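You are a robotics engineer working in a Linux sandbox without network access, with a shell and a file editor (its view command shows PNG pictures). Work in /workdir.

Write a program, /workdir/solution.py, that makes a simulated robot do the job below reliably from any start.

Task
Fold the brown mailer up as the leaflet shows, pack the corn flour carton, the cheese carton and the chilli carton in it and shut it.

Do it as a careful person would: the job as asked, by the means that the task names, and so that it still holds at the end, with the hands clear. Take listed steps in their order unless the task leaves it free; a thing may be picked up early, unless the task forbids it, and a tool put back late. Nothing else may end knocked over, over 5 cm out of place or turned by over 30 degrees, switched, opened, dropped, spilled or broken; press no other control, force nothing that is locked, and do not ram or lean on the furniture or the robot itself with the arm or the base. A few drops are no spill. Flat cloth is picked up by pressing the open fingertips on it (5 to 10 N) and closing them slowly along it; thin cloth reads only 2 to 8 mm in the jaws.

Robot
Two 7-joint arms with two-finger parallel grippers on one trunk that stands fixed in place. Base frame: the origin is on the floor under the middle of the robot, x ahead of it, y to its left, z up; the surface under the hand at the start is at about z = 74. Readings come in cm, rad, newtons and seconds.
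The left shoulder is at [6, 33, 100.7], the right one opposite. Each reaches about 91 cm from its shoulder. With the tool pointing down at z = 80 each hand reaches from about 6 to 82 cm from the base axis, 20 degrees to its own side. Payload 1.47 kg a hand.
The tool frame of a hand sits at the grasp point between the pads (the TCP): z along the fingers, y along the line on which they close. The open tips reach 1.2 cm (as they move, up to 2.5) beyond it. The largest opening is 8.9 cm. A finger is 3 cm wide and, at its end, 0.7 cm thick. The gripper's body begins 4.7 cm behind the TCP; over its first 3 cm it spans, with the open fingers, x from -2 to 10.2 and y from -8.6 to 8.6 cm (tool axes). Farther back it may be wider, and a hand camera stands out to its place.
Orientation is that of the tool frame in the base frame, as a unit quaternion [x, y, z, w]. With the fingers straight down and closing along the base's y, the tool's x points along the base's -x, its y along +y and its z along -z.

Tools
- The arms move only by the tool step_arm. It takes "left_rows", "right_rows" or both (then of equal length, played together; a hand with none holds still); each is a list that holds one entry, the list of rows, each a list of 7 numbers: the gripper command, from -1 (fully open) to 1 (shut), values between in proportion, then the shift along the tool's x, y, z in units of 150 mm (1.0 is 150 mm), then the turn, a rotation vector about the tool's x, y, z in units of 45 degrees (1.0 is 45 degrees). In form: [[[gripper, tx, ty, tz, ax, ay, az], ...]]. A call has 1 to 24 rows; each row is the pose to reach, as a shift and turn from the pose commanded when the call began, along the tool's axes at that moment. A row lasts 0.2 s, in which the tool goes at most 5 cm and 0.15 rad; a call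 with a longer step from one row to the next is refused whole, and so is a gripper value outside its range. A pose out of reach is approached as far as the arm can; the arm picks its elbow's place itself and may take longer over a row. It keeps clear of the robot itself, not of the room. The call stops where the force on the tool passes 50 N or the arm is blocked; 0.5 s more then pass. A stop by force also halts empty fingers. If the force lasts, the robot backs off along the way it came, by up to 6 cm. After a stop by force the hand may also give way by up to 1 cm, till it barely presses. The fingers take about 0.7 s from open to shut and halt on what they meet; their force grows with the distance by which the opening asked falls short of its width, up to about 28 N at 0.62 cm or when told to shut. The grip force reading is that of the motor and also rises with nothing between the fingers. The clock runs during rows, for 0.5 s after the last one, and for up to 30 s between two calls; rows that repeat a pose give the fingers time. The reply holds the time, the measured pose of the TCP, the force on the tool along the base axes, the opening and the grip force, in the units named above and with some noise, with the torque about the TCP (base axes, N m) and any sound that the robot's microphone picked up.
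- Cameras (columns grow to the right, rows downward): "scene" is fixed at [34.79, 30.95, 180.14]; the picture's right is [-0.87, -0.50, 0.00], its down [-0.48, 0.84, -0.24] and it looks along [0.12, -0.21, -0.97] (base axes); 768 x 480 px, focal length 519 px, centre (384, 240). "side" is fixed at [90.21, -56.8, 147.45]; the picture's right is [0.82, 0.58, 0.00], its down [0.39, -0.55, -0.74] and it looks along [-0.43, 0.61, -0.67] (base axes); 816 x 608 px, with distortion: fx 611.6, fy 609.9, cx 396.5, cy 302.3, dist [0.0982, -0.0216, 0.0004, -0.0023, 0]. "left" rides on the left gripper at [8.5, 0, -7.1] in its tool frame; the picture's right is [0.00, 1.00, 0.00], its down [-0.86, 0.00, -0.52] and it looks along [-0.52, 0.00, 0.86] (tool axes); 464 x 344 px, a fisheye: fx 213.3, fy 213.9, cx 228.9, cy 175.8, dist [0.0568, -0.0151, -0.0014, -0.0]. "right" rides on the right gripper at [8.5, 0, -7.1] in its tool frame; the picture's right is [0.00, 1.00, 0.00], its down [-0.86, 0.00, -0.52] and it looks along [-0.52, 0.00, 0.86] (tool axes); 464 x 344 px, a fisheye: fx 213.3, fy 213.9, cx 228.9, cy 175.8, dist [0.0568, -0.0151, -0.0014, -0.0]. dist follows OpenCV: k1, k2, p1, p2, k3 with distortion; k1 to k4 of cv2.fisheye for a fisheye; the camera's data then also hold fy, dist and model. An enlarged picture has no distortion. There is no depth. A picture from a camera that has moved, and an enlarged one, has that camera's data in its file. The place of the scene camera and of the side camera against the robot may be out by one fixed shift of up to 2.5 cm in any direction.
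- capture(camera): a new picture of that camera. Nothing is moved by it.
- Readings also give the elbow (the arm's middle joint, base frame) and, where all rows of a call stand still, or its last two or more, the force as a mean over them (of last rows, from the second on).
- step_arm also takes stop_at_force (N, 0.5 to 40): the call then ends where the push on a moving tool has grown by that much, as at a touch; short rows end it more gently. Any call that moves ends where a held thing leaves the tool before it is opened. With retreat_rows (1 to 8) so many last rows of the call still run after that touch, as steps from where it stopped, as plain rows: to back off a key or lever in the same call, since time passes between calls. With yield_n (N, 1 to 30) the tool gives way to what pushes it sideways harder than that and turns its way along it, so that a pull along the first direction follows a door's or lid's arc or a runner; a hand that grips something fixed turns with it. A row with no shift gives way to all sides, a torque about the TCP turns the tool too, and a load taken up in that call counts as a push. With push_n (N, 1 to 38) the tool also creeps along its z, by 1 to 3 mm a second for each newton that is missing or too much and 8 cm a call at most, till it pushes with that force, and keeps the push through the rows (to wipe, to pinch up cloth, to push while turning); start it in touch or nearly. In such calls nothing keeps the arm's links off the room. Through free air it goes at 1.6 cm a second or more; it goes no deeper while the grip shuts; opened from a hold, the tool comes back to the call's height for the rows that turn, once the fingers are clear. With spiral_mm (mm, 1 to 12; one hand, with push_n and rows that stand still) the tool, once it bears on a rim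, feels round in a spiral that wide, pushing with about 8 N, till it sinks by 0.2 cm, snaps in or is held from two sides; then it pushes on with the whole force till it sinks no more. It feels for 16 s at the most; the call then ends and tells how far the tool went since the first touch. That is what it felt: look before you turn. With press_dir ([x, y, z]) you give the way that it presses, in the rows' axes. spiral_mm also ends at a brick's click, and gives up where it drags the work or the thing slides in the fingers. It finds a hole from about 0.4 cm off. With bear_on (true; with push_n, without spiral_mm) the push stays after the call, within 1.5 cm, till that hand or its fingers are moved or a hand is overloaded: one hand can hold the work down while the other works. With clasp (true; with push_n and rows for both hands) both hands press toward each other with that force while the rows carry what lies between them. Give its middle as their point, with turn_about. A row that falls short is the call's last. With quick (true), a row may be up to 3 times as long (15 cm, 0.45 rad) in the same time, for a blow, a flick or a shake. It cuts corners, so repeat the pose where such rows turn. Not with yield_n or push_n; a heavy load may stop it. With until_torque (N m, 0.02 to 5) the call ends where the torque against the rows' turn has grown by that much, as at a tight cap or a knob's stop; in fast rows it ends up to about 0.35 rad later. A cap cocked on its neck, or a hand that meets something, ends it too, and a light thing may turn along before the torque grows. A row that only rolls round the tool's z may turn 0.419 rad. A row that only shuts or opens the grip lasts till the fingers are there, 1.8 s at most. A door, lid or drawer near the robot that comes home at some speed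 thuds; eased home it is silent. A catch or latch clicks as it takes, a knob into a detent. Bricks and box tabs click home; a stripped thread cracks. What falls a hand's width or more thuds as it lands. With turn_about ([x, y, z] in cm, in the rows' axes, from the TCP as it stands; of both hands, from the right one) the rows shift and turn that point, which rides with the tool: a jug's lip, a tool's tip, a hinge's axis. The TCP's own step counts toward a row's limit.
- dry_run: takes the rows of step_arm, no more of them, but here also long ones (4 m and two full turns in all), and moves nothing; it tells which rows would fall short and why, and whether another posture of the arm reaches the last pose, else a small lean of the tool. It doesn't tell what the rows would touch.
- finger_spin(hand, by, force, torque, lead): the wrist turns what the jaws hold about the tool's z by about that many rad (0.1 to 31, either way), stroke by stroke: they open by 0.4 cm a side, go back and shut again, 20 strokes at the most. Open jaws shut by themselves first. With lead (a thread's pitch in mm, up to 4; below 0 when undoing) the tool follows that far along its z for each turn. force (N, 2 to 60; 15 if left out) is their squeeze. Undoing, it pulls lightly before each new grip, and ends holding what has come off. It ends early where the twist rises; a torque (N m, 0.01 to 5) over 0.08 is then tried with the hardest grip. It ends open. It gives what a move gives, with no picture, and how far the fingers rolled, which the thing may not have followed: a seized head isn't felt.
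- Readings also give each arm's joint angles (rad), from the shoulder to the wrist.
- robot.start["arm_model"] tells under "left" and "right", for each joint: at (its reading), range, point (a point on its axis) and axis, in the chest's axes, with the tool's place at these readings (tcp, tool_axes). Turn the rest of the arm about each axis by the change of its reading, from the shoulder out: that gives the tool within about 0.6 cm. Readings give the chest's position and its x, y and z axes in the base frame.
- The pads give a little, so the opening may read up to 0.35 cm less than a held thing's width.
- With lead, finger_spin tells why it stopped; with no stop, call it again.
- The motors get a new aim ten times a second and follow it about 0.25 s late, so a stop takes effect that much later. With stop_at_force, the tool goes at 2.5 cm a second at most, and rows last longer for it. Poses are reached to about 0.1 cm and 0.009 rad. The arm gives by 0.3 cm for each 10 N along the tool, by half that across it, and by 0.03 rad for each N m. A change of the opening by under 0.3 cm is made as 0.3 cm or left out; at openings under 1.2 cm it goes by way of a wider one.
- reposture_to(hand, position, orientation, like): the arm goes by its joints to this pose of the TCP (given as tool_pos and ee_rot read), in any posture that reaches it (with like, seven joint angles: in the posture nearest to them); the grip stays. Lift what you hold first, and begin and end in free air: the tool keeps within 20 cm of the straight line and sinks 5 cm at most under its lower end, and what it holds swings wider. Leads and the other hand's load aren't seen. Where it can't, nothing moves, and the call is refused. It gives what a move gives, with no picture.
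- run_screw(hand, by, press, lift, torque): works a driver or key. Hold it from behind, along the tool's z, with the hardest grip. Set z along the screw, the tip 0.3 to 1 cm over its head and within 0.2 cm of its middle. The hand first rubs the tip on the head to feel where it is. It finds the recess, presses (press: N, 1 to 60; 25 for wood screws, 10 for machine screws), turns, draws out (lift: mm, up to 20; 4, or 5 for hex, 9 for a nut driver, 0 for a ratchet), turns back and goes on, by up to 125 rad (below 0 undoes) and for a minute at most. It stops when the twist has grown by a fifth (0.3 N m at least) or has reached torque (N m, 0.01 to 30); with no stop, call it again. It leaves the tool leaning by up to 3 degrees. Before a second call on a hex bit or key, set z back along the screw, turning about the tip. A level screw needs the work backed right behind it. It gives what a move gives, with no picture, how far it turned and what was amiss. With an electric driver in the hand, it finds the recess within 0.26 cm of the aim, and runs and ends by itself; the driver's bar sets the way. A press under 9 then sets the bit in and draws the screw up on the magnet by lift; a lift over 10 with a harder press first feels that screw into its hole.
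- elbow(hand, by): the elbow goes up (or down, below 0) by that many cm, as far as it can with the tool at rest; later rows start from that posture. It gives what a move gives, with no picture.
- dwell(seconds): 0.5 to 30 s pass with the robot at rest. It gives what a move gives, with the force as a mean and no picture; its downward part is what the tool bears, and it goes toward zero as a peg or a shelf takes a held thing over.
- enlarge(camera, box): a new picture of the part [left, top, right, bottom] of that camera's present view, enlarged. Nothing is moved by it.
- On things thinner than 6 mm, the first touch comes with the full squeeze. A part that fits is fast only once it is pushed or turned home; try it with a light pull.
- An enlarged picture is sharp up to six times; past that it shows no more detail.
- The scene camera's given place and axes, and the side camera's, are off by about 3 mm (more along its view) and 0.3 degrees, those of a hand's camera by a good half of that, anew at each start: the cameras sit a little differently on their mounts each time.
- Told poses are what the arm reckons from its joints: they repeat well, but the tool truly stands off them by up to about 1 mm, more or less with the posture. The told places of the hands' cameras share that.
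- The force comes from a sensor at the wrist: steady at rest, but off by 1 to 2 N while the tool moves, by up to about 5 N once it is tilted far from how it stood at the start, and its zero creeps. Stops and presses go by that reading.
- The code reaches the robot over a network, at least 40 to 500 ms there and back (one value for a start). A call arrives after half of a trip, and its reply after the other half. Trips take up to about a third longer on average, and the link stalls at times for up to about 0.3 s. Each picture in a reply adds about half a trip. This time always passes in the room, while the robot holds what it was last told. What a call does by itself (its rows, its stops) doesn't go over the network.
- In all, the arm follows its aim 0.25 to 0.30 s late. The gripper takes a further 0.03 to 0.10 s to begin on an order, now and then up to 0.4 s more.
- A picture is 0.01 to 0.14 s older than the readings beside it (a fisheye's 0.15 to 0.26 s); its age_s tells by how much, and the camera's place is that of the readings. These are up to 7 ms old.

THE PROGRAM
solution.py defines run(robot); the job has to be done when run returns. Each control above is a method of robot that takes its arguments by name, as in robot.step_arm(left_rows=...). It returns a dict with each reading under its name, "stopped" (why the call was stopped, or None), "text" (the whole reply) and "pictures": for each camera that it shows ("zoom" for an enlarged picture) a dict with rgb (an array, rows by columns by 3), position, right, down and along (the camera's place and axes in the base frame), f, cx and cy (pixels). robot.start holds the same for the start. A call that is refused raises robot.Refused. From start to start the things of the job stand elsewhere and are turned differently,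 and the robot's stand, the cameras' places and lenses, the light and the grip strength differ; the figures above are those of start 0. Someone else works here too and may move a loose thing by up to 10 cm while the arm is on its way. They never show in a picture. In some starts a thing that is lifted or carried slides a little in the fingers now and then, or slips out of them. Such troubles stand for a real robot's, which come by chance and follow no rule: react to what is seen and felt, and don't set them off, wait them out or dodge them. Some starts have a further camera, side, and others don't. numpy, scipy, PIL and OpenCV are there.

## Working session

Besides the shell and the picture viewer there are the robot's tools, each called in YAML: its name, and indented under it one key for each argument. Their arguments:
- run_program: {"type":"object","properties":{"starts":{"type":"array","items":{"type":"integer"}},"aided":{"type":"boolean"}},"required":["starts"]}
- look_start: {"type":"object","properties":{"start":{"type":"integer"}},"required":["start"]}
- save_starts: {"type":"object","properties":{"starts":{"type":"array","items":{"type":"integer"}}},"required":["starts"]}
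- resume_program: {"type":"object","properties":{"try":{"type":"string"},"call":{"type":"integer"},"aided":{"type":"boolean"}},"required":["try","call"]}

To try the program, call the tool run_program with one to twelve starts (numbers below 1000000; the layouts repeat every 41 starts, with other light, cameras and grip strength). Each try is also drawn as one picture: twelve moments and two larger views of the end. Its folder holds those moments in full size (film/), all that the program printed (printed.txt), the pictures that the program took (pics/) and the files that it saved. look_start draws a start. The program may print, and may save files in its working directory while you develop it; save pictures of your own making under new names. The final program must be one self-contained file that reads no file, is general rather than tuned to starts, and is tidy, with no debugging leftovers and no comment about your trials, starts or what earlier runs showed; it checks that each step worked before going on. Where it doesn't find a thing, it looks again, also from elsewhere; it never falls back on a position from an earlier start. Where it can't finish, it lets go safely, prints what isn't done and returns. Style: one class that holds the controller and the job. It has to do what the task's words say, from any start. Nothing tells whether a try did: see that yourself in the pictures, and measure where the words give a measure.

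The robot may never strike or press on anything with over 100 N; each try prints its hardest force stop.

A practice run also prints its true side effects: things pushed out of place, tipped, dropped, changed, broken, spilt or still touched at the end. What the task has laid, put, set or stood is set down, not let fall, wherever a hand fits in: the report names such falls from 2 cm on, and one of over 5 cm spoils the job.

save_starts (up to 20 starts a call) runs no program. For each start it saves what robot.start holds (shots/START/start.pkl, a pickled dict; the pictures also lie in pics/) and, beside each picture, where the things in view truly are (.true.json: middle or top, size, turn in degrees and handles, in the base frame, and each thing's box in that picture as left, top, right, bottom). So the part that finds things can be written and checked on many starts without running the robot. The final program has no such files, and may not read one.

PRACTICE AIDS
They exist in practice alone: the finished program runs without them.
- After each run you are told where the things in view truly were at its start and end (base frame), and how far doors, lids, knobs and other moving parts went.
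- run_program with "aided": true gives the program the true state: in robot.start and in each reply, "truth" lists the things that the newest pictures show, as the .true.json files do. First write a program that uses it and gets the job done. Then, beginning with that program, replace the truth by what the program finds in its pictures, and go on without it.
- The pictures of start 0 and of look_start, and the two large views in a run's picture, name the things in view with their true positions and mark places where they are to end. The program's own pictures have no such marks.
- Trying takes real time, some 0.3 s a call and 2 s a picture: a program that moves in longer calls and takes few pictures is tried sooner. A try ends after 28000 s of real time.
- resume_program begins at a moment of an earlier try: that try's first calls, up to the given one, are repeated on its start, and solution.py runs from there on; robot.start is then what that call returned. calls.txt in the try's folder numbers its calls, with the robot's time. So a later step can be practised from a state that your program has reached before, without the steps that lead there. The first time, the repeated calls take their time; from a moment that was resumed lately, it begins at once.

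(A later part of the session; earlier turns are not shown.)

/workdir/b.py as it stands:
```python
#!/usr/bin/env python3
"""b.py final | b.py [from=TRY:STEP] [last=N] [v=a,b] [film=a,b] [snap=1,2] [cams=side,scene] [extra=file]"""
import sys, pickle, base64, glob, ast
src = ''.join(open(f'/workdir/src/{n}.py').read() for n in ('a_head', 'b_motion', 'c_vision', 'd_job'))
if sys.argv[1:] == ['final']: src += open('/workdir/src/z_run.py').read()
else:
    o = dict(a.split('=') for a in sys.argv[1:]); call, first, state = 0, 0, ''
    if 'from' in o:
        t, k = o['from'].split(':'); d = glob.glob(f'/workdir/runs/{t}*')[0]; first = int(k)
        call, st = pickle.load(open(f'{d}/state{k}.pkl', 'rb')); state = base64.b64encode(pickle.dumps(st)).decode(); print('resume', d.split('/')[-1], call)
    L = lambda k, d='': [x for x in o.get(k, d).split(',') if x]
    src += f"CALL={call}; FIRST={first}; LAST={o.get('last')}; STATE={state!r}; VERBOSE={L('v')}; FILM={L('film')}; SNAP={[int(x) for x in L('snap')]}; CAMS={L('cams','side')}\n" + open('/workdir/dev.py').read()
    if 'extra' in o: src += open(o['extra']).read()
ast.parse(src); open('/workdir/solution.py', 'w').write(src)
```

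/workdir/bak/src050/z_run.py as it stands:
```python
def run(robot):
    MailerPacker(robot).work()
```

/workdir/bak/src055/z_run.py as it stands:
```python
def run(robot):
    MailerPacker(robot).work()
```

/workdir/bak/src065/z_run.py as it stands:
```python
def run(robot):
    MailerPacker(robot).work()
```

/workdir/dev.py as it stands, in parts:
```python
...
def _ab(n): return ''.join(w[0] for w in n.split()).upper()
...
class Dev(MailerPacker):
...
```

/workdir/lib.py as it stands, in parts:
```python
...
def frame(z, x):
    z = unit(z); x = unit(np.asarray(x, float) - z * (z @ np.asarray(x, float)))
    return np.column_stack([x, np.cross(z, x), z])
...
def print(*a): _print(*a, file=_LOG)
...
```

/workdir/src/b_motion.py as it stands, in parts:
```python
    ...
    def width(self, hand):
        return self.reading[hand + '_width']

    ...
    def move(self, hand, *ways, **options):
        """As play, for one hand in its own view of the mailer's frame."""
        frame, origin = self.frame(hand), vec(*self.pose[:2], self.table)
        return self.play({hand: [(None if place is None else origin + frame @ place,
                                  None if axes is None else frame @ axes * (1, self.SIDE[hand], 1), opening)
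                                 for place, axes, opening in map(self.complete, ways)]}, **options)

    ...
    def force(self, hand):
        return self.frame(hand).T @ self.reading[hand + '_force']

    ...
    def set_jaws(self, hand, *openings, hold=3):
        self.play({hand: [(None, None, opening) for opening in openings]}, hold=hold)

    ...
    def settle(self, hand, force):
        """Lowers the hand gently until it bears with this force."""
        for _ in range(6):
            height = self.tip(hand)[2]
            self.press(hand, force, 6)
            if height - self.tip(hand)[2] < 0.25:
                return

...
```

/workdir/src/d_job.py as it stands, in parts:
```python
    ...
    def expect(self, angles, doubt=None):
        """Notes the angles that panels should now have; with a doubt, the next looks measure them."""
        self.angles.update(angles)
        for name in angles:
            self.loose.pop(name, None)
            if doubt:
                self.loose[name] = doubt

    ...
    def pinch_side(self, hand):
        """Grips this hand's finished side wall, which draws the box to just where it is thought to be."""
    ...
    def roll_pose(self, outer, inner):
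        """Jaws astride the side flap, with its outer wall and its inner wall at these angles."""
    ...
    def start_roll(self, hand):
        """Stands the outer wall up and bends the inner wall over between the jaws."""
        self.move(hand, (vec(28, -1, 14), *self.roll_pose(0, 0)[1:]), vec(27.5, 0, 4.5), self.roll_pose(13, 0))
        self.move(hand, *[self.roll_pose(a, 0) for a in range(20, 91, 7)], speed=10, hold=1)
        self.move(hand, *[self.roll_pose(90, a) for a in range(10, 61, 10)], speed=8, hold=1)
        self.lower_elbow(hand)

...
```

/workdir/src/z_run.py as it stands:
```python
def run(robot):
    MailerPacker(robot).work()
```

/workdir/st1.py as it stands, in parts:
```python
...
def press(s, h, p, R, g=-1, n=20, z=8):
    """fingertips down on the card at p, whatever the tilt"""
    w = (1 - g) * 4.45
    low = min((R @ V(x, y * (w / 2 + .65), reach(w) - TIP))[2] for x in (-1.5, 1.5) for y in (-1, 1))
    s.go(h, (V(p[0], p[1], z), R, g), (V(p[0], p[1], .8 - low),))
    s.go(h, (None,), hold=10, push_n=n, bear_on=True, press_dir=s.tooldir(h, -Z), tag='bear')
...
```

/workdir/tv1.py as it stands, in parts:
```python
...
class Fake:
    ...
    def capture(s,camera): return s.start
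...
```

```bash
cd /workdir && cat x3.py lf.sh; cat x4.py; grep -n "lock_side\|start_roll\|pinch" runs/066_start16/full.txt | tail -75 | head -30 | cut -c1-200; sed -n 250,256p runs/066_start16/calls.txt | cut -c1-300
```

```text
def _snap(s, tag):
    s.robot.fresh = {}; o = ''; h = WORK
    for c in ('scene', 'side', s.OTHER[WORK]):
        s.robot.capture(camera=c); f = s.robot.fresh
        if all(f'{h} {n}' in f for n in ('outer wall', 'wall top', 'inner wall')):
            a, b, c2 = (f[f'{h} {n}']['now'] for n in ('outer wall', 'wall top', 'inner wall'))
            p = vec(10.82, 0, .15) + 6.51 * rot(-Y, a) @ X + .68 * rot(-Y, a + b) @ X + 6.5 * rot(-Y, a + b + c2) @ X
            o = f'OW {a} WT {b} IW {c2} foot X{p[0]:.2f} z{p[2]:.2f}'; break
    for e in ('left', 'right'):
        if f'{e} front ear' in f and f'{e} back ear' in f:
            a, b = f[f'{e} front ear']['centre'], f[f'{e} back ear']['centre']; o += f' ears d{b[0] - a[0]:.1f} z{a[2] - 74:.1f},{b[2] - 74:.1f}'; break
    print('      ', o, *[f"{_ab(n)}{f[n]['now']:.0f}" for n in ('front wall', 'back wall') if n in f])
Dev.snap = _snap
WORK = 'right'
_second = Dev.second_side
def second(s, hand):
    global WORK
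    WORK = hand; _second(s, hand)
Dev.second_side = second
#!/bin/bash
grep -v "^  loc\|instead" runs/$1*/log.txt | paste -sd' ' | sed 's/   #/\n#/g; s/  */ /g' | awk '{print}' | python3 -c "
import sys,re
for l in sys.stdin:
    ms=re.findall(r'[lr]:\[[^]]*\] F\[[^]]*\] w\S+',l)
    if len(ms)==2: l=l.replace(ms[0] if float(ms[0].split('[')[1].split()[2].strip(']'))>float(ms[1].split('[')[1].split()[2].strip(']')) else ms[1],'')
    print(re.sub(' +',' ',l.strip().replace('lock_side',''))[:150])"
def look(s, hand, tag):
    s.robot.fresh = {}
    for c in ('side', 'scene'):
        s.robot.capture(camera=c); f = s.robot.fresh
        if 'front wall' in f and ('back wall' in f or 'lid' in f and c == 'scene'): break
    print(f'  {tag} {s.at(hand)} F{s.force(hand)} w{s.width(hand)}', ' '.join(f"{_ab(n)}={f[n]['now']:.0f}" for n in ('front wall', 'back wall', 'left front ear', 'left back ear', 'right front ear', 'right back ear', 'left outer wall') if n in f))
def first_side(s, hand):
    h = s.OTHER[hand]
    s.start_roll(hand); s.let_go_wall(h); look(s, h, 'free')
    for force, y0, w1 in ((6, 0.6, 4.4), (8, 0.6, 4.4), (4, 0.6, 3.5), (11, 0, 5.6)):
        print('variant', force, y0, w1)
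        s.move(h, (vec(10.7, -2, 12), s.ALONG, s.OPEN), vec(10.7, y0, 9), vec(10.7, y0, 6.8))
        s.press(h, force, 6); look(s, h, 'on')
        ws = np.linspace(8.5, w1, 12)
        for part in (ws[:4], ws[4:8], ws[8:]):
            s.press(h, force, 2, *[(s.at(h) * (0, 0, 1) + vec(10.7, ramp(w, (5.6, 8.9), (0, y0)), 0), None, w) for w in part]); look(s, h, 'cl')
        s.shift(h, 9 * Z, speed=8); look(s, h, 'off')
Dev.first_side = first_side
210:   #257 lock_side:995 l:[10.5  0.3  2. ] F[-4.3  1.   1.1] w1.45 r:[10.5 -1.5  3.5] F[-4.9 -0.5 -0.1] w0.97  | l37[ 2.6 -0.6 -2.   2.4 -1.6  0.7 -1.3]
211:   #258 lock_side:996 l:[10.6  0.3  1.6] F[-1.8 -1.2  9. ] w1.4 r:[10.5 -1.5  3.5] F[-4.3  0.  -0.3] w0.97  | l37[ 2.6 -0.6 -2.   2.4 -1.6  0.7 -1.3]
212:   #259 lock_side:996 l:[10.6  0.3  1.6] F[-1.9 -1.2  9.1] w1.4 r:[10.5 -1.5  3.5] F[-4.5  0.   0. ] w0.97  | l37[ 2.6 -0.6 -2.   2.4 -1.6  0.7 -1.3]
213:   #260 lock_side:998 l:[10.6  0.3  1.5] F[ 2.  -3.6 20. ] w1.4 r:[10.5 -1.5  3.5] F[-4.3 -0.3 -0.1] w0.97  | l37[ 2.6 -0.6 -2.   2.4 -1.5  0.7 -1.3]
214:   #261 lock_side:999 l:[10.6  0.3  1.5] F[ 2.3 -2.6 21.6] w1.13 r:[10.5 -1.5  3.5] F[-3.  -1.9  1.4] w0.97  | l37[ 2.6 -0.6 -2.   2.4 -1.5  0.8 -1.3]
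215:   #262 lock_side:1000 l:[10.6  0.3  1.4] F[ 0.2 -1.7 21.4] w1.08 r:[10.5 -1.5  3.5] F[-2.8 -1.5 -0.3] w0.97  | l37[ 2.6 -0.6 -2.   2.4 -1.5  0.8 -1.4]
216:   #263 lock_side:998 l:[10.5  0.3  1.4] F[ 3.1 -4.3 29.2] w1.4 r:[10.5 -1.5  3.5] F[-3.  -0.9 -0.4] w0.97  | l37[ 2.6 -0.6 -2.   2.4 -1.5  0.8 -1.4]
217:   #264 lock_side:999 l:[10.6  0.3  1.4] F[ 4.4 -2.9 31.9] w1.08 r:[10.5 -1.5  3.5] F[-2.7 -1.9 -0.3] w0.97  | l37[ 2.6 -0.6 -2.   2.4 -1.5  0.8 -1.4]
218:   #265 lock_side:1000 l:[10.5  0.4  1.4] F[ 3.2 -2.4 31.4] w1.13  | l37[ 2.6 -0.6 -2.   2.4 -1.5  0.8 -1.4]
219:   #266 lock_side:1004 l:[10.5  0.4  1.4] F[0.1 0.5 0.4] w2.48  | l37[ 2.6 -0.6 -2.   2.4 -1.5  0.8 -1.4]
220:   #267 lock_side:1005 l:[10.8 -0.1  1.9] F[-0.   0.6  0.1] w2.48  | l37[ 2.6 -0.6 -1.9  2.4 -1.5  0.8 -1.3]
221:   #268 lock_side:1007 l:[8.6 0.  7.2] F[ 1.3  0.4 -0.3] w6.0  | l59[ 2.  -1.3 -1.8  2.4 -1.1  0.5 -2.2]
222:   #269 lock_side:986 l:[9.5 0.  1.5] F[2.3 0.4 1.8] w2.71  | l43[ 2.5 -0.9 -1.9  2.2 -1.1  0.9 -1.9]
223:   #270 lock_side:987 l:[10.3  0.   1.5] F[ 0.  -0.1 -0.3] w1.4  | l44[ 2.5 -0.9 -1.9  2.2 -1.1  0.9 -1.9]
224:   #271 lock_side:989 l:[10.3  0.   1.5] F[-0.1 -0.  -0.2] w2.0  | l44[ 2.5 -0.9 -1.9  2.2 -1.1  0.9 -1.9]
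225:   #272 lock_side:990 l:[10.5  0.   0.9] F[-1.3 -1.   2.5] w1.36  | l43[ 2.5 -0.9 -1.9  2.2 -1.1  0.9 -1.9]
226:   #273 lock_side:989 l:[10.5  0.   0.9] F[ 0.1  0.  -0.4] w1.96  | l44[ 2.5 -0.9 -1.9  2.2 -1.1  0.9 -1.9]
227:   #274 lock_side:990 l:[10.5  0.   0.9] F[-1.8 -0.2 -0.2] w1.36 r:[10.5 -1.5  3.5] F[-3.   0.   0.9] w0.97  | l44[ 2.5 -0.9 -1.9  2.2 -1.1  0.9 -1.9]
228:   #275 lock_side:989 l:[10.5  0.   0.9] F[ 0.3  0.1 -0.2] w1.96  | l44[ 2.5 -0.9 -1.9  2.2 -1.1  0.9 -1.9]
229:   #276 lock_side:990 l:[10.5  0.   0.9] F[-1.9  0.9 -0.1] w1.36 r:[10.5 -1.5  3.5] F[-3.2 -0.4  0.9] w0.97  | l44[ 2.5 -0.9 -1.9  2.2 -1.1  0.9 -1.9]
230:   #277 lock_side:994 l:[10.5  0.   0.9] F[-1.8 -0.2 -0.3] w1.4  | l44[ 2.5 -0.9 -1.9  2.2 -1.1  0.9 -1.9]
231:   #278 lock_side:995 l:[10.5  0.3  2. ] F[-0.5 -0.1  0.9] w1.29  | l36[ 2.6 -0.6 -2.   2.4 -1.5  0.7 -1.3]
232:   #279 lock_side:996 l:[10.4  0.4  1.6] F[ 2.4 -0.2  9.5] w1.29  | l36[ 2.6 -0.6 -2.   2.4 -1.6  0.7 -1.3]
233:   #280 lock_side:996 l:[10.4  0.4  1.6] F[ 2.3 -0.1  9.9] w1.29  | l36[ 2.6 -0.6 -2.   2.4 -1.6  0.7 -1.3]
234:   #281 lock_side:998 l:[10.4  0.4  1.5] F[ 6.6 -3.  22.6] w1.29  | l36[ 2.6 -0.6 -2.   2.4 -1.5  0.7 -1.3]
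235:   #282 lock_side:999 l:[10.4  0.4  1.5] F[ 5.9 -3.7 22.7] w1.29  | l36[ 2.6 -0.6 -2.   2.4 -1.5  0.7 -1.3]
236:   #283 lock_side:1000 l:[10.4  0.4  1.5] F[ 5.  -3.  21.8] w1.29  | l36[ 2.6 -0.6 -2.   2.4 -1.5  0.7 -1.3]
237:   #284 lock_side:998 l:[10.3  0.3  1.4] F[ 7.8 -4.9 31.2] w1.4  | l37[ 2.6 -0.6 -2.   2.4 -1.5  0.7 -1.4]
238:   #285 lock_side:999 l:[10.3  0.4  1.4] F[ 7.8 -4.1 30.9] w1.24  | l36[ 2.6 -0.6 -2.   2.4 -1.5  0.7 -1.4]
239:   #286 lock_side:1000 l:[10.3  0.4  1.4] F[ 7.1 -3.4 28.4] w1.24  | l37[ 2.6 -0.6 -2.   2.4 -1.5  0.7 -1.4]
250 607.4 s step_arm
251 610.5 s step_arm
252 612.3 s step_arm
253 615.4 s step_arm
254 618.4 s step_arm
255 621.9 s step_arm
256 624.8 s step_arm
```

View /workdir/runs/066_start16/film.png

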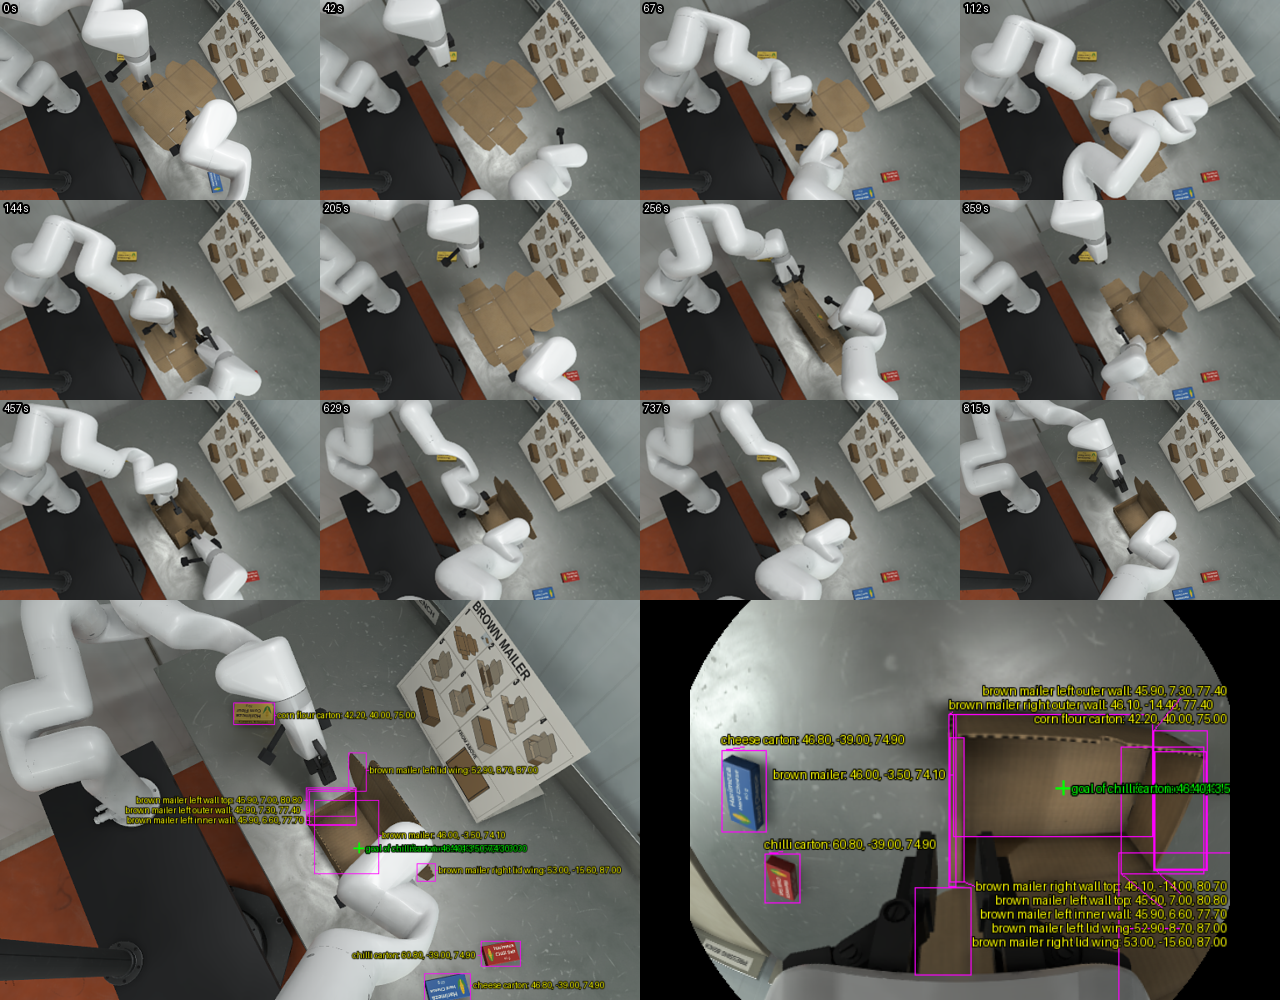

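```bash
cd /workdir && ./lf.sh 064 | head -60; ./lf.sh 063 | head -50
```

```text
9 rolling the right side wall #228 t=0 real=0
#235 clamp_ears:974 l:[10.7 0.6 6.6] F[ 0.1 -0.1 -0.3] w8.88
#236 clamp_ears:975 l:[10.6 0.8 5.6] F[0.2 0.3 4.7] w8.96
#237 clamp_ears:976 l:[10.7 -0. 5.7] F[ 0.5 -0.2 7.2] w4.32
#238 :985 r:[9.5 0. 1.5] F[-2.7 0.5 -0.1] w2.92 OW 90.0 WT 98.8 IW 61.1 foot X7.91 z0.45 ears d7.4 z3.4,3.3
#241 :986 r:[10.3 0. 1.5] F[ 1.4 -2.8 6. ] w1.36 ['HELD-LEFT'] OW 89.6 WT 70.5 IW 104.7 foot X9.64 z0.42 ears d7.3 z3.4,3.3
#243 :988 r:[10.3 0. 1.5] F[-0.3 0. 0.2] w2.0 OW 89.7 WT 69.8 IW 106.1 foot X9.72 z0.42 ears d7.3 z3.4,3.4
#245 :989 r:[10.5 -0. 0.9] F[-0.1 -0.8 0.1] w1.2 OW 89.9 WT 72.1 IW 108.1 foot X10.20 z0.37 ears d7.4 z3.5,3.5
#247 :988 r:[10.5 -0. 0.9] F[-0.1 0.1 0.1] w1.79 OW 89.7 WT 75.4 IW 103.8 foot X10.07 z0.34 ears d7.4 z3.4,3.4
#249 :989 r:[10.5 -0. 0.9] F[-0.4 -0.3 -0.9] w1.23 OW 89.7 WT 76.3 IW 104.0 foot X10.19 z0.32 ears d7.3 z3.5,3.5
#251 :988 r:[10.5 -0. 0.9] F[-0.5 0.1 0.3] w1.79 OW 89.7 WT 76.7 IW 102.5 foot X10.07 z0.32 ears d7.6 z3.4,3.6
#253 :989 r:[10.5 -0. 0.9] F[-0.4 -0.3 -1. ] w1.23 OW 89.7 WT 77.4 IW 102.9 foot X10.19 z0.31 ears d7.5 z3.5,3.7
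#255 :992 r:[10.5 -0. 0.9] F[-0.5 -0.1 1.4] w1.36 OW 89.7 WT 77.4 IW 101.8 foot X10.07 z0.31 ears d7.6 z3.4,3.6
#257 :993 r:[10.5 0.3 2. ] F[ 0.3 -0.1 0.2] w1.33 OW 89.7 WT 77.6 IW 101.7 foot X10.08 z0.31 ears d7.5 z3.4,3.6
#259 :994 r:[10.3 0.3 1.4] F[ 0.9 -2.4 9.6] w1.33 ['heard: click, click'] OW 89.9 WT 80.3 IW 98.9 foot X10.06 z0.28 ears d7.3 z3.4,3.4
#261 :994 r:[10.3 0.3 1.4] F[ 0.8 -2.1 9.8] w1.33 OW 89.9 WT 80.3 IW 98.9 foot X10.06 z0.28 ears d7.3 z3.4,3.4
#263 :996 r:[10.3 0.3 1.3] F[ 3.9 -5.1 21.4] w1.36 OW 90.4 WT 88.4 IW 91.3 foot X10.11 z0.17 ears d7.3 z3.4,3.4
#265 :997 r:[10.4 0.3 1.2] F[ 6.9 -6.2 23.9] w1.0 OW 89.7 WT 90.4 IW 90.1 foot X10.20 z0.16 ears d7.3 z3.3,3.4
#267 :998 r:[10.4 0.4 1.3] F[ 3.4 -3. 21.4] w1.04 OW 89.9 WT 91.0 IW 88.9 foot X10.13 z0.15 ears d7.3 z3.3,3.4
#269 :1001 r:[10.4 0.4 1.3] F[-0.4 -0.2 0.3] w2.48 OW 89.6 WT 90.1 IW 89.3 foot X10.07 z0.16 ears d7.3 z3.3,3.4
#271 :1002 r:[10.4 -0. 2.3] F[-0.4 -0.3 -0.1] w2.48 OW 89.6 WT 90.1 IW 89.3 foot X10.07 z0.16 ears d7.3 z3.3,3.4 10 rolling the left side wall #278 t=
#287 :985 l:[9.5 0. 1.5] F[-0.8 -0.3 1.2] w2.79 OW 90.2 WT 99.1 IW 60.3 foot X7.86 z0.46 ears d7.2 z3.3,3.4
#289 :986 l:[10.4 0. 1.5] F[-1.9 0.2 4.1] w1.36 OW 89.6 WT 70.6 IW 104.7 foot X9.65 z0.42 ears d7.2 z3.3,3.4
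#291 :988 l:[10.4 0. 1.5] F[0.6 0.1 0. ] w1.96 OW 89.6 WT 70.2 IW 105.3 foot X9.67 z0.42 ears d7.2 z3.3,3.4
#293 :989 l:[10.5 -0. 0.9] F[-3.1 0.4 -0.3] w1.27 OW 89.7 WT 69.7 IW 107.6 foot X9.88 z0.41 ears d7.2 z3.3,3.4
#295 :988 l:[10.5 -0. 0.9] F[-0.8 -0. -0.3] w1.85 OW 89.9 WT 69.4 IW 108.7 foot X9.97 z0.40 ears d7.2 z3.3,3.4
#297 :989 l:[10.5 -0. 0.9] F[-2.9 -0.1 0. ] w1.2 OW 89.8 WT 75.0 IW 105.2 foot X10.19 z0.34 ears d7.2 z3.3,3.4
#299 :988 l:[10.5 -0. 0.9] F[-0.3 0.1 0. ] w1.79 OW 89.7 WT 75.4 IW 103.8 foot X10.07 z0.34 ears d7.2 z3.3,3.4
#301 :989 l:[10.5 -0. 0.9] F[-3. 0.8 -0.2] w1.2 OW 89.7 WT 76.3 IW 103.9 foot X10.18 z0.32 ears d7.3 z3.3,3.4
#303 :992 l:[10.5 -0. 0.9] F[-2.3 0.1 0.3] w1.44 OW 89.7 WT 76.6 IW 102.6 foot X10.07 z0.32 ears d7.3 z3.3,3.4
#305 :993 l:[10.5 0.3 2. ] F[ 0.1 0. -0.3] w1.36 OW 89.7 WT 77.0 IW 102.2 foot X10.07 z0.32 ears d7.2 z3.3,3.4
#307 :994 l:[10.3 0.2 1.3] F[ 1.4 -0.5 9.4] w1.36 ['heard: click, click'] OW 90.4 WT 84.2 IW 95.2 foot X10.07 z0.22 ears d7.2 z3.3,3.3
#309 :994 l:[10.3 0.3 1.3] F[ 1.5 -1.6 10.2] w1.36 OW 90.4 WT 84.2 IW 95.2 foot X10.07 z0.22 ears d7.2 z3.3,3.3
#311 :996 l:[10.2 0.2 1.2] F[ 4. -3.4 22. ] w1.36 OW 90.4 WT 88.9 IW 91.5 foot X10.19 z0.17 ears d7.2 z3.3,3.3
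#313 :997 l:[10.3 0.3 1.2] F[ 3.1 -1.5 19.2] w0.96 OW 89.9 WT 91.8 IW 88.6 foot X10.19 z0.14 ears d7.2 z3.3,3.3
#315 :998 l:[10.3 0.4 1.2] F[ 3.9 -0.6 20.2] w1.0 OW 90.2 WT 91.8 IW 88.6 foot X10.19 z0.14 ears d7.1 z3.3,3.3
#317 :1001 l:[10.3 0.4 1.2] F[ 0.3 -0.1 0.1] w2.48 OW 89.6 WT 90.7 IW 88.7 foot X10.07 z0.16 ears d7.2 z3.3,3.3
#319 :1002 l:[10.5 -0. 2.2] F[ 0.4 -0.1 -0.1] w2.48 OW 89.6 WT 90.7 IW 88.7 foot X10.07 z0.16 ears d7.2 z3.3,3.3 DONE #327 t=615 real=311
9 rolling the right side wall #228 t=0 real=0
#235 clamp_ears:974 l:[10.7 0.6 6.6] F[ 0.4 -0.1 -0.3] w8.88
#236 clamp_ears:975 l:[10.6 0.8 5.6] F[0.8 0.6 5. ] w8.96
#237 clamp_ears:976 l:[10.7 0. 5.7] F[0.3 0. 7.2] w4.39
#238 :985 r:[9.5 0. 1.5] F[-2.5 0.7 0.1] w2.96 OW 90.2 WT 98.8 IW 60.8 foot X7.88 z0.45 ears d7.4 z3.4,3.3
#241 :986 r:[10.5 -0. 1.8] F[ 0.1 -0.6 -0.7] w1.33 ['HELD-LEFT'] OW 89.6 WT 70.1 IW 105.8 foot X9.72 z0.42 ears d7.3 z3.4,3.4
#243 :987 r:[10.5 -0. 1.8] F[0.5 0.3 0.5] w1.36 OW 89.7 WT 69.8 IW 106.3 foot X9.74 z0.42 ears d7.5 z3.4,3.4
#245 :988 r:[10.5 0.3 2. ] F[ 0.2 -0.6 0. ] w1.36 OW 89.7 WT 69.8 IW 106.2 foot X9.73 z0.42 ears d7.4 z3.4,3.4
#247 :989 r:[10.4 0.3 1.5] F[ 3.5 -2.6 10. ] w1.4 OW 89.7 WT 70.1 IW 105.8 foot X9.72 z0.41 ears d7.4 z3.4,3.4
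#249 :989 r:[10.4 0.3 1.5] F[ 3.3 -2.5 9.7] w1.4 OW 89.7 WT 70.1 IW 105.8 foot X9.72 z0.41 ears d7.4 z3.4,3.4
#251 :991 r:[10.4 0.3 1.4] F[ 4.9 -4.9 21.3] w1.44 OW 89.8 WT 70.3 IW 105.6 foot X9.72 z0.41 ears d7.4 z3.4,3.4
#253 :992 r:[10.5 0.3 1.4] F[ 7.8 -3.1 23.9] w1.0 OW 90.0 WT 74.6 IW 105.6 foot X10.19 z0.34 ears d7.4 z3.4,3.4
#255 :993 r:[10.4 0.3 1.2] F[ 5.9 -3.3 22.3] w1.08 ['heard: click, click'] OW 90.0 WT 89.9 IW 89.8 foot X10.11 z0.16 ears d7.4 z3.4,3.4
#257 :996 r:[10.4 0.3 1.2] F[-0.8 -0.3 0.2] w2.48 OW 89.6 WT 89.4 IW 90.0 foot X10.07 z0.17 ears d7.4 z3.4,3.4
#259 :997 r:[10.4 -0. 2.3] F[-0.4 -0.3 0.1] w2.48 OW 89.6 WT 89.4 IW 90.0 foot X10.07 z0.17 ears d7.4 z3.4,3.4 10 rolling the left side wall #266 t=53
#276 :985 l:[ 9.5 -0. 1.5] F[ 0.2 0.5 -0.6] w2.83 ['HELD-LEFT'] OW 90.3 WT 99.2 IW 59.7 foot X7.81 z0.47 ears d7.2 z3.4,3.4
#278 :986 l:[10.5 -0. 1.8] F[-3.1 -0. -1.1] w1.4 OW 89.6 WT 70.8 IW 104.3 foot X9.62 z0.42 ears d7.3 z3.5,3.5
#280 :987 l:[10.5 -0. 1.8] F[-1.7 -0.1 0.4] w1.44 OW 89.6 WT 70.4 IW 104.7 foot X9.63 z0.42 ears d7.3 z3.4,3.4
#282 :988 l:[10.5 0.3 2. ] F[-2. 0.2 -0.2] w1.44 OW 89.6 WT 70.5 IW 104.7 foot X9.64 z0.42 ears d7.3 z3.4,3.4
#284 :989 l:[10.4 0.3 1.5] F[ 0.9 -1.6 10.1] w1.44 OW 89.6 WT 70.5 IW 104.6 foot X9.63 z0.42 ears d7.3 z3.4,3.4
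#286 :989 l:[10.4 0.3 1.5] F[ 0.9 -1.6 9.9] w1.44 OW 89.6 WT 70.5 IW 104.6 foot X9.63 z0.42 ears d7.3 z3.4,3.4
#288 :991 l:[10.3 0.2 1.4] F[ 3.4 -3.1 21. ] w1.44 OW 89.6 WT 70.7 IW 104.4 foot X9.62 z0.42 ears d7.3 z3.4,3.4
#290 :992 l:[10.5 0.3 1.4] F[ 4.5 -2.3 21.2] w1.12 OW 89.9 WT 69.4 IW 109.2 foot X10.03 z0.40 ears d7.3 z3.4,3.4
#292 :993 l:[10.4 0.3 1.4] F[ 4.6 -3.4 22.1] w1.12 OW 89.8 WT 69.8 IW 108.9 foot X10.04 z0.40 ears d7.2 z3.4,3.4
#294 :991 l:[10.2 0.3 1.4] F[ 4.9 -2.6 26.9] w1.44 OW 90.3 WT 69.2 IW 109.5 foot X10.04 z0.40 ears d7.2 z3.4,3.4
#296 :992 l:[10.4 0.3 1.4] F[ 5.8 -4.1 30. ] w1.08 OW 89.9 WT 69.5 IW 109.3 foot X10.05 z0.40 ears d7.3 z3.4,3.4
#298 :993 l:[10.3 0.4 1.4] F[ 5.6 -2.5 26.1] w1.12 OW 89.8 WT 70.0 IW 108.7 foot X10.03 z0.40 ears d7.3 z3.4,3.4
#300 :991 l:[10.1 0.3 1.4] F[ 5.4 -3.8 32. ] w1.44 OW 90.3 WT 69.4 IW 109.2 foot X10.02 z0.40 ears d7.3 z3.4,3.4
#302 :992 l:[10.4 0.4 1.4] F[ 7.2 -4.3 33.3] w1.08 OW 89.9 WT 69.5 IW 109.1 foot X10.02 z0.40 ears d7.3 z3.4,3.4
#304 :993 l:[10.3 0.4 1.4] F[ 5.4 -3.3 30.6] w1.12 OW 89.8 WT 70.1 IW 108.5 foot X10.02 z0.40 ears d7.3 z3.4,3.4
#306 :991 l:[10.1 0.4 1.3] F[ 4.5 -2.3 31.6] w1.44 OW 90.4 WT 69.3 IW 109.2 foot X10.01 z0.40 ears d7.3 z3.4,3.4
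#308 :992 l:[10.3 0.4 1.3] F[ 7.7 -2.5 33.6] w1.08 OW 89.9 WT 69.6 IW 109.0 foot X10.02 z0.40 ears d7.3 z3.4,3.4
#310 :993 l:[10.3 0.4 1.4] F[ 6.5 -2.7 32.9] w1.12 OW 89.8 WT 70.1 IW 108.4 foot X10.01 z0.40 ears d7.2 z3.4,3.4
#312 :996 l:[10.3 0.4 1.4] F[0.1 0.1 0.1] w2.48 OW 89.9 WT 69.5 IW 109.0 foot X10.01 z0.40 ears d7.3 z3.4,3.4
#314 :997 l:[10.5 -0.1 1.8] F[ 0.4 0.1 -0.8] w2.48 OW 89.8 WT 69.6 IW 108.9 foot X10.01 z0.40 ears d7.2 z3.4,3.4
#316 :999 l:[ 8.6 -0. 7.2] F[0.5 0. 0.2] w5.95 OW 89.9 WT 69.5 IW 108.8 foot X9.99 z0.40 ears d7.2 z3.4,3.4
#318 :985 l:[ 9.5 -0. 1.5] F[0.7 0. 0.1] w2.83 OW 89.8 WT 69.5 IW 108.7 foot X9.98 z0.40 ears d7.3 z3.4,3.4
#320 :986 l:[10.5 -0. 1.8] F[-0.9 0.7 -5.5] w1.2 OW 89.9 WT 71.8 IW 108.3 foot X10.19 z0.37 ears d7.3 z3.7,3.7
#322 :987 l:[10.5 -0. 1.8] F[-1.6 0.3 0.6] w1.33 OW 89.7 WT 75.0 IW 104.1 foot X10.06 z0.34 ears d7.3 z3.4,3.4
#324 :988 l:[10.5 0.3 2. ] F[0.2 0.2 0. ] w1.27 OW 89.7 WT 75.9 IW 103.2 foot X10.06 z0.33 ears d7.3 z3.4,3.4
#326 :989 l:[10.3 0.3 1.4] F[ 1. -1.8 10.1] w1.27 ['heard: click, click'] OW 90.4 WT 81.1 IW 98.2 foot X10.07 z0.26 ears d7.2 z3.3,3.3
#328 :989 l:[10.3 0.3 1.4] F[ 0.8 -1.3 10.1] w1.27 OW 90.4 WT 81.1 IW 98.2 foot X10.07 z0.26 ears d7.1 z3.3,3.3
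#330 :991 l:[10.3 0.3 1.3] F[ 5.7 -4.2 22.9] w1.36 OW 90.4 WT 88.7 IW 91.7 foot X10.19 z0.17 ears d7.1 z3.3,3.3
#332 :992 l:[10.5 0.4 1.2] F[ 3.8 -1.7 18.7] w0.96 OW 89.6 WT 90.4 IW 90.0 foot X10.19 z0.16 ears d7.2 z3.3,3.3
#334 :993 l:[10.4 0.4 1.2] F[ 4. -1.4 20.7] w1.0 OW 89.8 WT 90.7 IW 89.7 foot X10.19 z0.15 ears d7.1 z3.3,3.3
#336 :996 l:[10.4 0.4 1.2] F[ 0.6 0.2 -0.1] w2.48 OW 89.6 WT 89.9 IW 89.5 foot X10.07 z0.17 ears d7.1 z3.3,3.3
#338 :997 l:[10.6 0. 2.2] F[0.5 0.3 0. ] w2.48 OW 89.6 WT 89.9 IW 89.5 foot X10.07 z0.17 ears d7.1 z3.3,3.3 DONE #346 t=626 real=359
```

```bash
cd /workdir && cat > x5.py <<'E'
def st(s, h, tag):
    s.robot.fresh = {}; o = ''
    for c in (s.OTHER[h], 'scene', h):
        s.robot.capture(camera=c); f = s.robot.fresh
        if all(f'{h} {n}' in f for n in ('outer wall', 'wall top', 'inner wall')):
            a, b, c2 = (f[f'{h} {n}']['now'] for n in ('outer wall', 'wall top', 'inner wall'))
            p = vec(10.82, 0, .15) + 6.51 * rot(-Y, a) @ X + .68 * rot(-Y, a + b) @ X + 6.5 * rot(-Y, a + b + c2) @ X
            o = f'OW {a} WT {b} IW {c2} X{p[0]:.2f}'; break
    e = s.OTHER[h]
    print(f"{tag}: {s.at(h)} F{s.force(h)} w{s.width(h)} g{s.reading[h + '_gripper_force']} | {o} | o:F{s.force(e)} w{s.width(e)} c{s.clicks}", *[f"{_ab(n)}{f[n]['now']:.0f}" for n in ('front wall', 'back wall') if n in f])
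def pull(s, h, force, hold):
    s.move(h, None, hold=hold, push_n=force, press_dir=[float(v) for v in s.axes[h].T @ s.frame(h) @ X])
E
cat > x6.py <<'E'
exec(open('/dev/null').read()) if 0 else None
def second_side(s, h):
    o = s.OTHER[h]
    s.expect({f'{h} outer': 35}, 10); s.pinch_side(o); s.start_roll(h)
    s.move(h, *[s.roll_pose(90, a) for a in range(70, 161, 10)], speed=8, hold=1); st(s, h, 'rolled')
    s.move(h, (vec(9.9, 0, 1.4), None, 2.2), (vec(10.35, 0, 1.5), None, 0), speed=4, hold=4); st(s, h, 'sq')
    s.move(h, None, hold=10); st(s, h, 'wait')
    for f in (10, 20, 30):
        pull(s, h, f, 8); st(s, h, f'pull{f}')
    s.move(h, vec(10.48, 0, 1.5), speed=4, hold=2); st(s, h, 'back')
    s.set_jaws(h, 1.35, hold=2); st(s, h, 'ease')
    s.move(h, vec(10.48, 0, 1.5), (vec(10.48, 0.3, 2), rot(X, 24) @ s.ACROSS), speed=5, hold=1); st(s, h, 'tilt')
    s.settle(h, 10); st(s, h, 'p10')
    s.press(h, 24, 6); st(s, h, 'p24')
    raise RuntimeError('end')
Dev.second_side = second_side
E
cat x5.py x6.py > x.py; ./b.py from=066_start16:10 last=11 extra=x.py
```

```text
resume 066_start16 238
```

resume_program:
  try: "066_start16"
  call: 238
  aided: true

```text
start 16: the program ran to its end; ended at 643 s after 35 calls; force stops 0; side effects: none; picture: runs/067_start16/film.png
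truly, at the start (base frame, cm): brown mailer middle [43.4, 6.3, 74.1], turned -76.0 degrees; corn flour carton middle [42.2, 40.0, 75.0], turned 149.0 degrees; brown mailer inside top [43.8, 6.4, 74.3], turned -76.0 degrees; cheese carton middle [46.7, -33.1, 74.9], turned 70.0 degrees; chilli carton middle [58.7, -27.4, 74.9], turned -131.0 degrees; brown mailer right inner wall middle [48.4, -14.3, 74.1], turned to 0.0 degrees (shut 90.0, open 0.0); brown mailer right wall top middle [47.6, -10.9, 74.1], turned to 0.0 degrees (shut 90.0, open 0.0); brown mailer right front ear middle [37.3, -9.0, 74.1], turned to -0.0 degrees (shut 90.0, open 0.0); brown mailer right outer wall middle [46.7, -7.4, 74.1], turned to 0.0 degrees (shut 90.0, open 0.0); brown mailer front wall middle [34.0, 4.0, 74.1], turned to 0.0 degrees (shut 90.0, open 0.0); brown mailer left front ear middle [30.9, 17.0, 74.1], turned to -0.0 degrees (shut 90.0, open 0.0); brown mailer left outer wall middle [40.0, 20.0, 74.1], turned to 0.0 degrees (shut 90.0, open 0.0); brown mailer right back ear middle [55.8, -4.4, 74.1], turned to 0.0 degrees (shut 90.0, open 0.0); brown mailer left wall top middle [39.1, 23.5, 74.1], turned to 0.0 degrees (shut 90.0, open 0.0); brown mailer left inner wall middle [38.3, 26.9, 74.1], turned to 0.0 degrees (shut 90.0, open 0.0); brown mailer left back ear middle [49.4, 21.5, 74.1], turned to 0.0 degrees (shut 90.0, open 0.0)
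truly, at the end (base frame, cm): brown mailer middle [45.3, -2.6, 74.1], turned -86.0 degrees; corn flour carton middle [42.2, 40.0, 75.0], turned 149.0 degrees; brown mailer inside top [45.7, -2.6, 74.3], turned -86.0 degrees; cheese carton middle [46.8, -39.0, 74.9], turned 160.0 degrees; chilli carton middle [60.8, -39.0, 74.9], turned -20.0 degrees; brown mailer left wall top middle [44.6, 7.9, 80.7], turned to 88.0 degrees (shut 90.0, open 0.0); brown mailer left front ear middle [41.2, 7.7, 77.2], turned to 89.6 degrees (shut 90.0, open 0.0); brown mailer left outer wall middle [44.6, 8.2, 77.4], turned to 89.6 degrees (shut 90.0, open 0.0); brown mailer left inner wall middle [44.7, 7.5, 77.5], turned to 91.4 degrees (shut 90.0, open 0.0); brown mailer right wall top middle [46.0, -13.1, 80.7], turned to 88.7 degrees (shut 90.0, open 0.0); brown mailer right lid wing middle [52.6, -14.3, 87.0], turned to 1.2 degrees (shut 90.0, open 0.0); brown mailer left back ear middle [48.2, 8.1, 77.3], turned to 89.6 degrees (shut 90.0, open 0.0); brown mailer left lid wing middle [51.2, 9.9, 87.0], turned to -1.0 degrees (shut 90.0, open 0.0); brown mailer right outer wall middle [46.0, -13.4, 77.4], turned to 89.6 degrees (shut 90.0, open 0.0); brown mailer right inner wall middle [46.0, -12.7, 77.5], turned to 90.7 degrees (shut 90.0, open 0.0); brown mailer right front ear middle [42.5, -13.3, 77.2], turned to 89.6 degrees (shut 90.0, open 0.0)
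truly, parts that move: brown mailer right inner wall turns from 90 (shut) to 0 (open) degrees: 0 at the start, -0.1 to 109.4 on the way, 90.7 at the end; brown mailer right wall top turns from 90 (shut) to 0 (open) degrees: 0 at the start, 0 to 98.6 on the way, 88.7 at the end; brown mailer right front ear turns from 90 (shut) to 0 (open) degrees: -0 at the start, -7.7 to 163 on the way, 89.6 at the end; brown mailer right outer wall turns from 90 (shut) to 0 (open) degrees: 0 at the start, 0 to 95.2 on the way, 89.6 at the end; brown mailer front wall turns from 90 (shut) to 0 (open) degrees: 0 at the start, 0 to 137.9 on the way, 90.9 at the end; brown mailer left front ear turns from 90 (shut) to 0 (open) degrees: -0 at the start, -7.7 to 172 on the way, 89.6 at the end; brown mailer left outer wall turns from 90 (shut) to 0 (open) degrees: 0 at the start, 0 to 91 on the way, 89.6 at the end; brown mailer right back ear turns from 90 (shut) to 0 (open) degrees: 0 at the start, -4.5 to 156.5 on the way, 89.6 at the end
```

```bash
cd /workdir && cut -c1-200 runs/067*/log.txt
```

```text
10 rolling the left side wall #238 t=0 real=0
  loc#240 err -0.0,-0.1,-0 sh0.94 L~-4 LO~33 | M46.0,-3.5,-89 LFE=87 LOW=33 RBE=90 RFE=90 RIW=89 ROW=90 RWT=90
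rolled: [ 9.5 -0.   1.5] F[0.6 0.2 1.9] w2.83 g1.7 | OW 90.3 WT 99.1 IW 59.8 X7.81 | o:F[-0.3 -0.2  0. ] w0.97 c0
sq: [10.3 -0.   1.5] F[-4.   0.5  0.8] w2.39 g16.7 | OW 89.1 WT 90.3 IW 73.9 X8.37 | o:F[-4.9 -0.9 -0.3] w0.97 c0
wait: [10.3 -0.   1.5] F[-3.5  0.4  0.9] w2.16 g15.2 | OW 89.1 WT 81.6 IW 86.3 X8.79 | o:F[-4.  -0.6 -0.5] w0.97 c0
pull10: [10.9 -0.2  1.6] F[-9.   0.5  0. ] w1.4 g19.2 | OW 89.6 WT 70.6 IW 104.6 X9.64 | o:F[-9.6 -0.7 -0.1] w0.97 c0
pull20: [11.6 -0.3  1.7] F[-19.2   0.7  -0.9] w1.36 g18.6 | OW 89.6 WT 69.8 IW 106.3 X9.74 | o:F[-19.8  -1.   -0.3] w0.97 c0
pull30: [12.3 -0.4  1.9] F[-28.6   0.8  -1.2] w1.36 g18.1 | OW 89.9 WT 71.5 IW 108.6 X10.19 | o:F[-29.2  -1.1  -0.2] w0.97 c0
back: [10.5  0.   1.5] F[-12.2  -1.1   4.4] w1.29 g16.1 | OW 89.9 WT 72.7 IW 107.5 X10.19 | o:F[-14.2   0.8  -0.4] w0.99 c0
ease: [10.5  0.   1.5] F[-2.7  0.5 -0.9] w1.45 g1.7 | OW 89.7 WT 76.0 IW 103.1 X10.06 | o:F[-3.8 -0.5 -0.2] w0.97 c0
   #263 second_side:1317 l:[11.4  0.6  1.9] F[-8.2  0.8  4.2] w1.56 r:[10.5 -1.5  3.5] F[-9.4 -0.7 -1.8] w0.97 ['SHORT left 1.0cm 1deg j[ 2.5 -0.6 -1.9  2.4 -1.6  0.7 -1.4]']
tilt: [11.4  0.6  1.9] F[-8.2  0.8  4.2] w1.56 g3.8 | OW 89.7 WT 78.7 IW 101.6 X10.19 | o:F[-9.4 -0.7 -1.8] w0.97 c0
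   #265 second_side:1318 l:[11.3  0.6  1.4] F[-5.5 -0.3 10.9] w1.52 r:[10.5 -1.5  3.5] F[-8.3 -1.2 -2. ] w0.97 ['heard: click, click']
p10: [11.3  0.6  1.4] F[-8.6  1.6  8.6] w1.52 g3.7 | OW 89.7 WT 80.6 IW 99.8 X10.20 | o:F[-8.4 -1.1 -1.4] w0.97 c2
p24: [11.3  0.5  1.2] F[-2.2 -3.1 24.6] w1.47 g1.7 | OW 89.7 WT 90.3 IW 90.1 X10.19 | o:F[-8.2 -1.1 -2.2] w0.97 c2
FAILED RuntimeError('end') 
  [fail #269] M45.7,-3.1,-89 
   #271 let_go:1169 l:[11.6 -2.5  7.4] F[-12.    5.2  -6.3] w2.76 r:[10.5 -1.5  3.5] F[-12.8  -4.5   5.6] w1.84 ['SHORT left 1.3cm 2deg j[ 2.3 -0.5 -1.6  2.5 -1.3  0.7 -1.5]']
   #272 let_go:1168 r:[ 9.1 -1.7  4.1] F[-0.7 -0.3 -0.5] w2.88 ['right hand out of reach, approached as far as the arm can: row 1 (row 1: joint 7 at its en']
   #273 let_go:1169 r:[10.8 -1.5 11.5] F[-0.8  0.  -0.6] w2.88 ['SHORT right 1.5cm 0deg j[ 1.5 -0.1 -1.   2.4 -0.   0.8 -2.8]']
```

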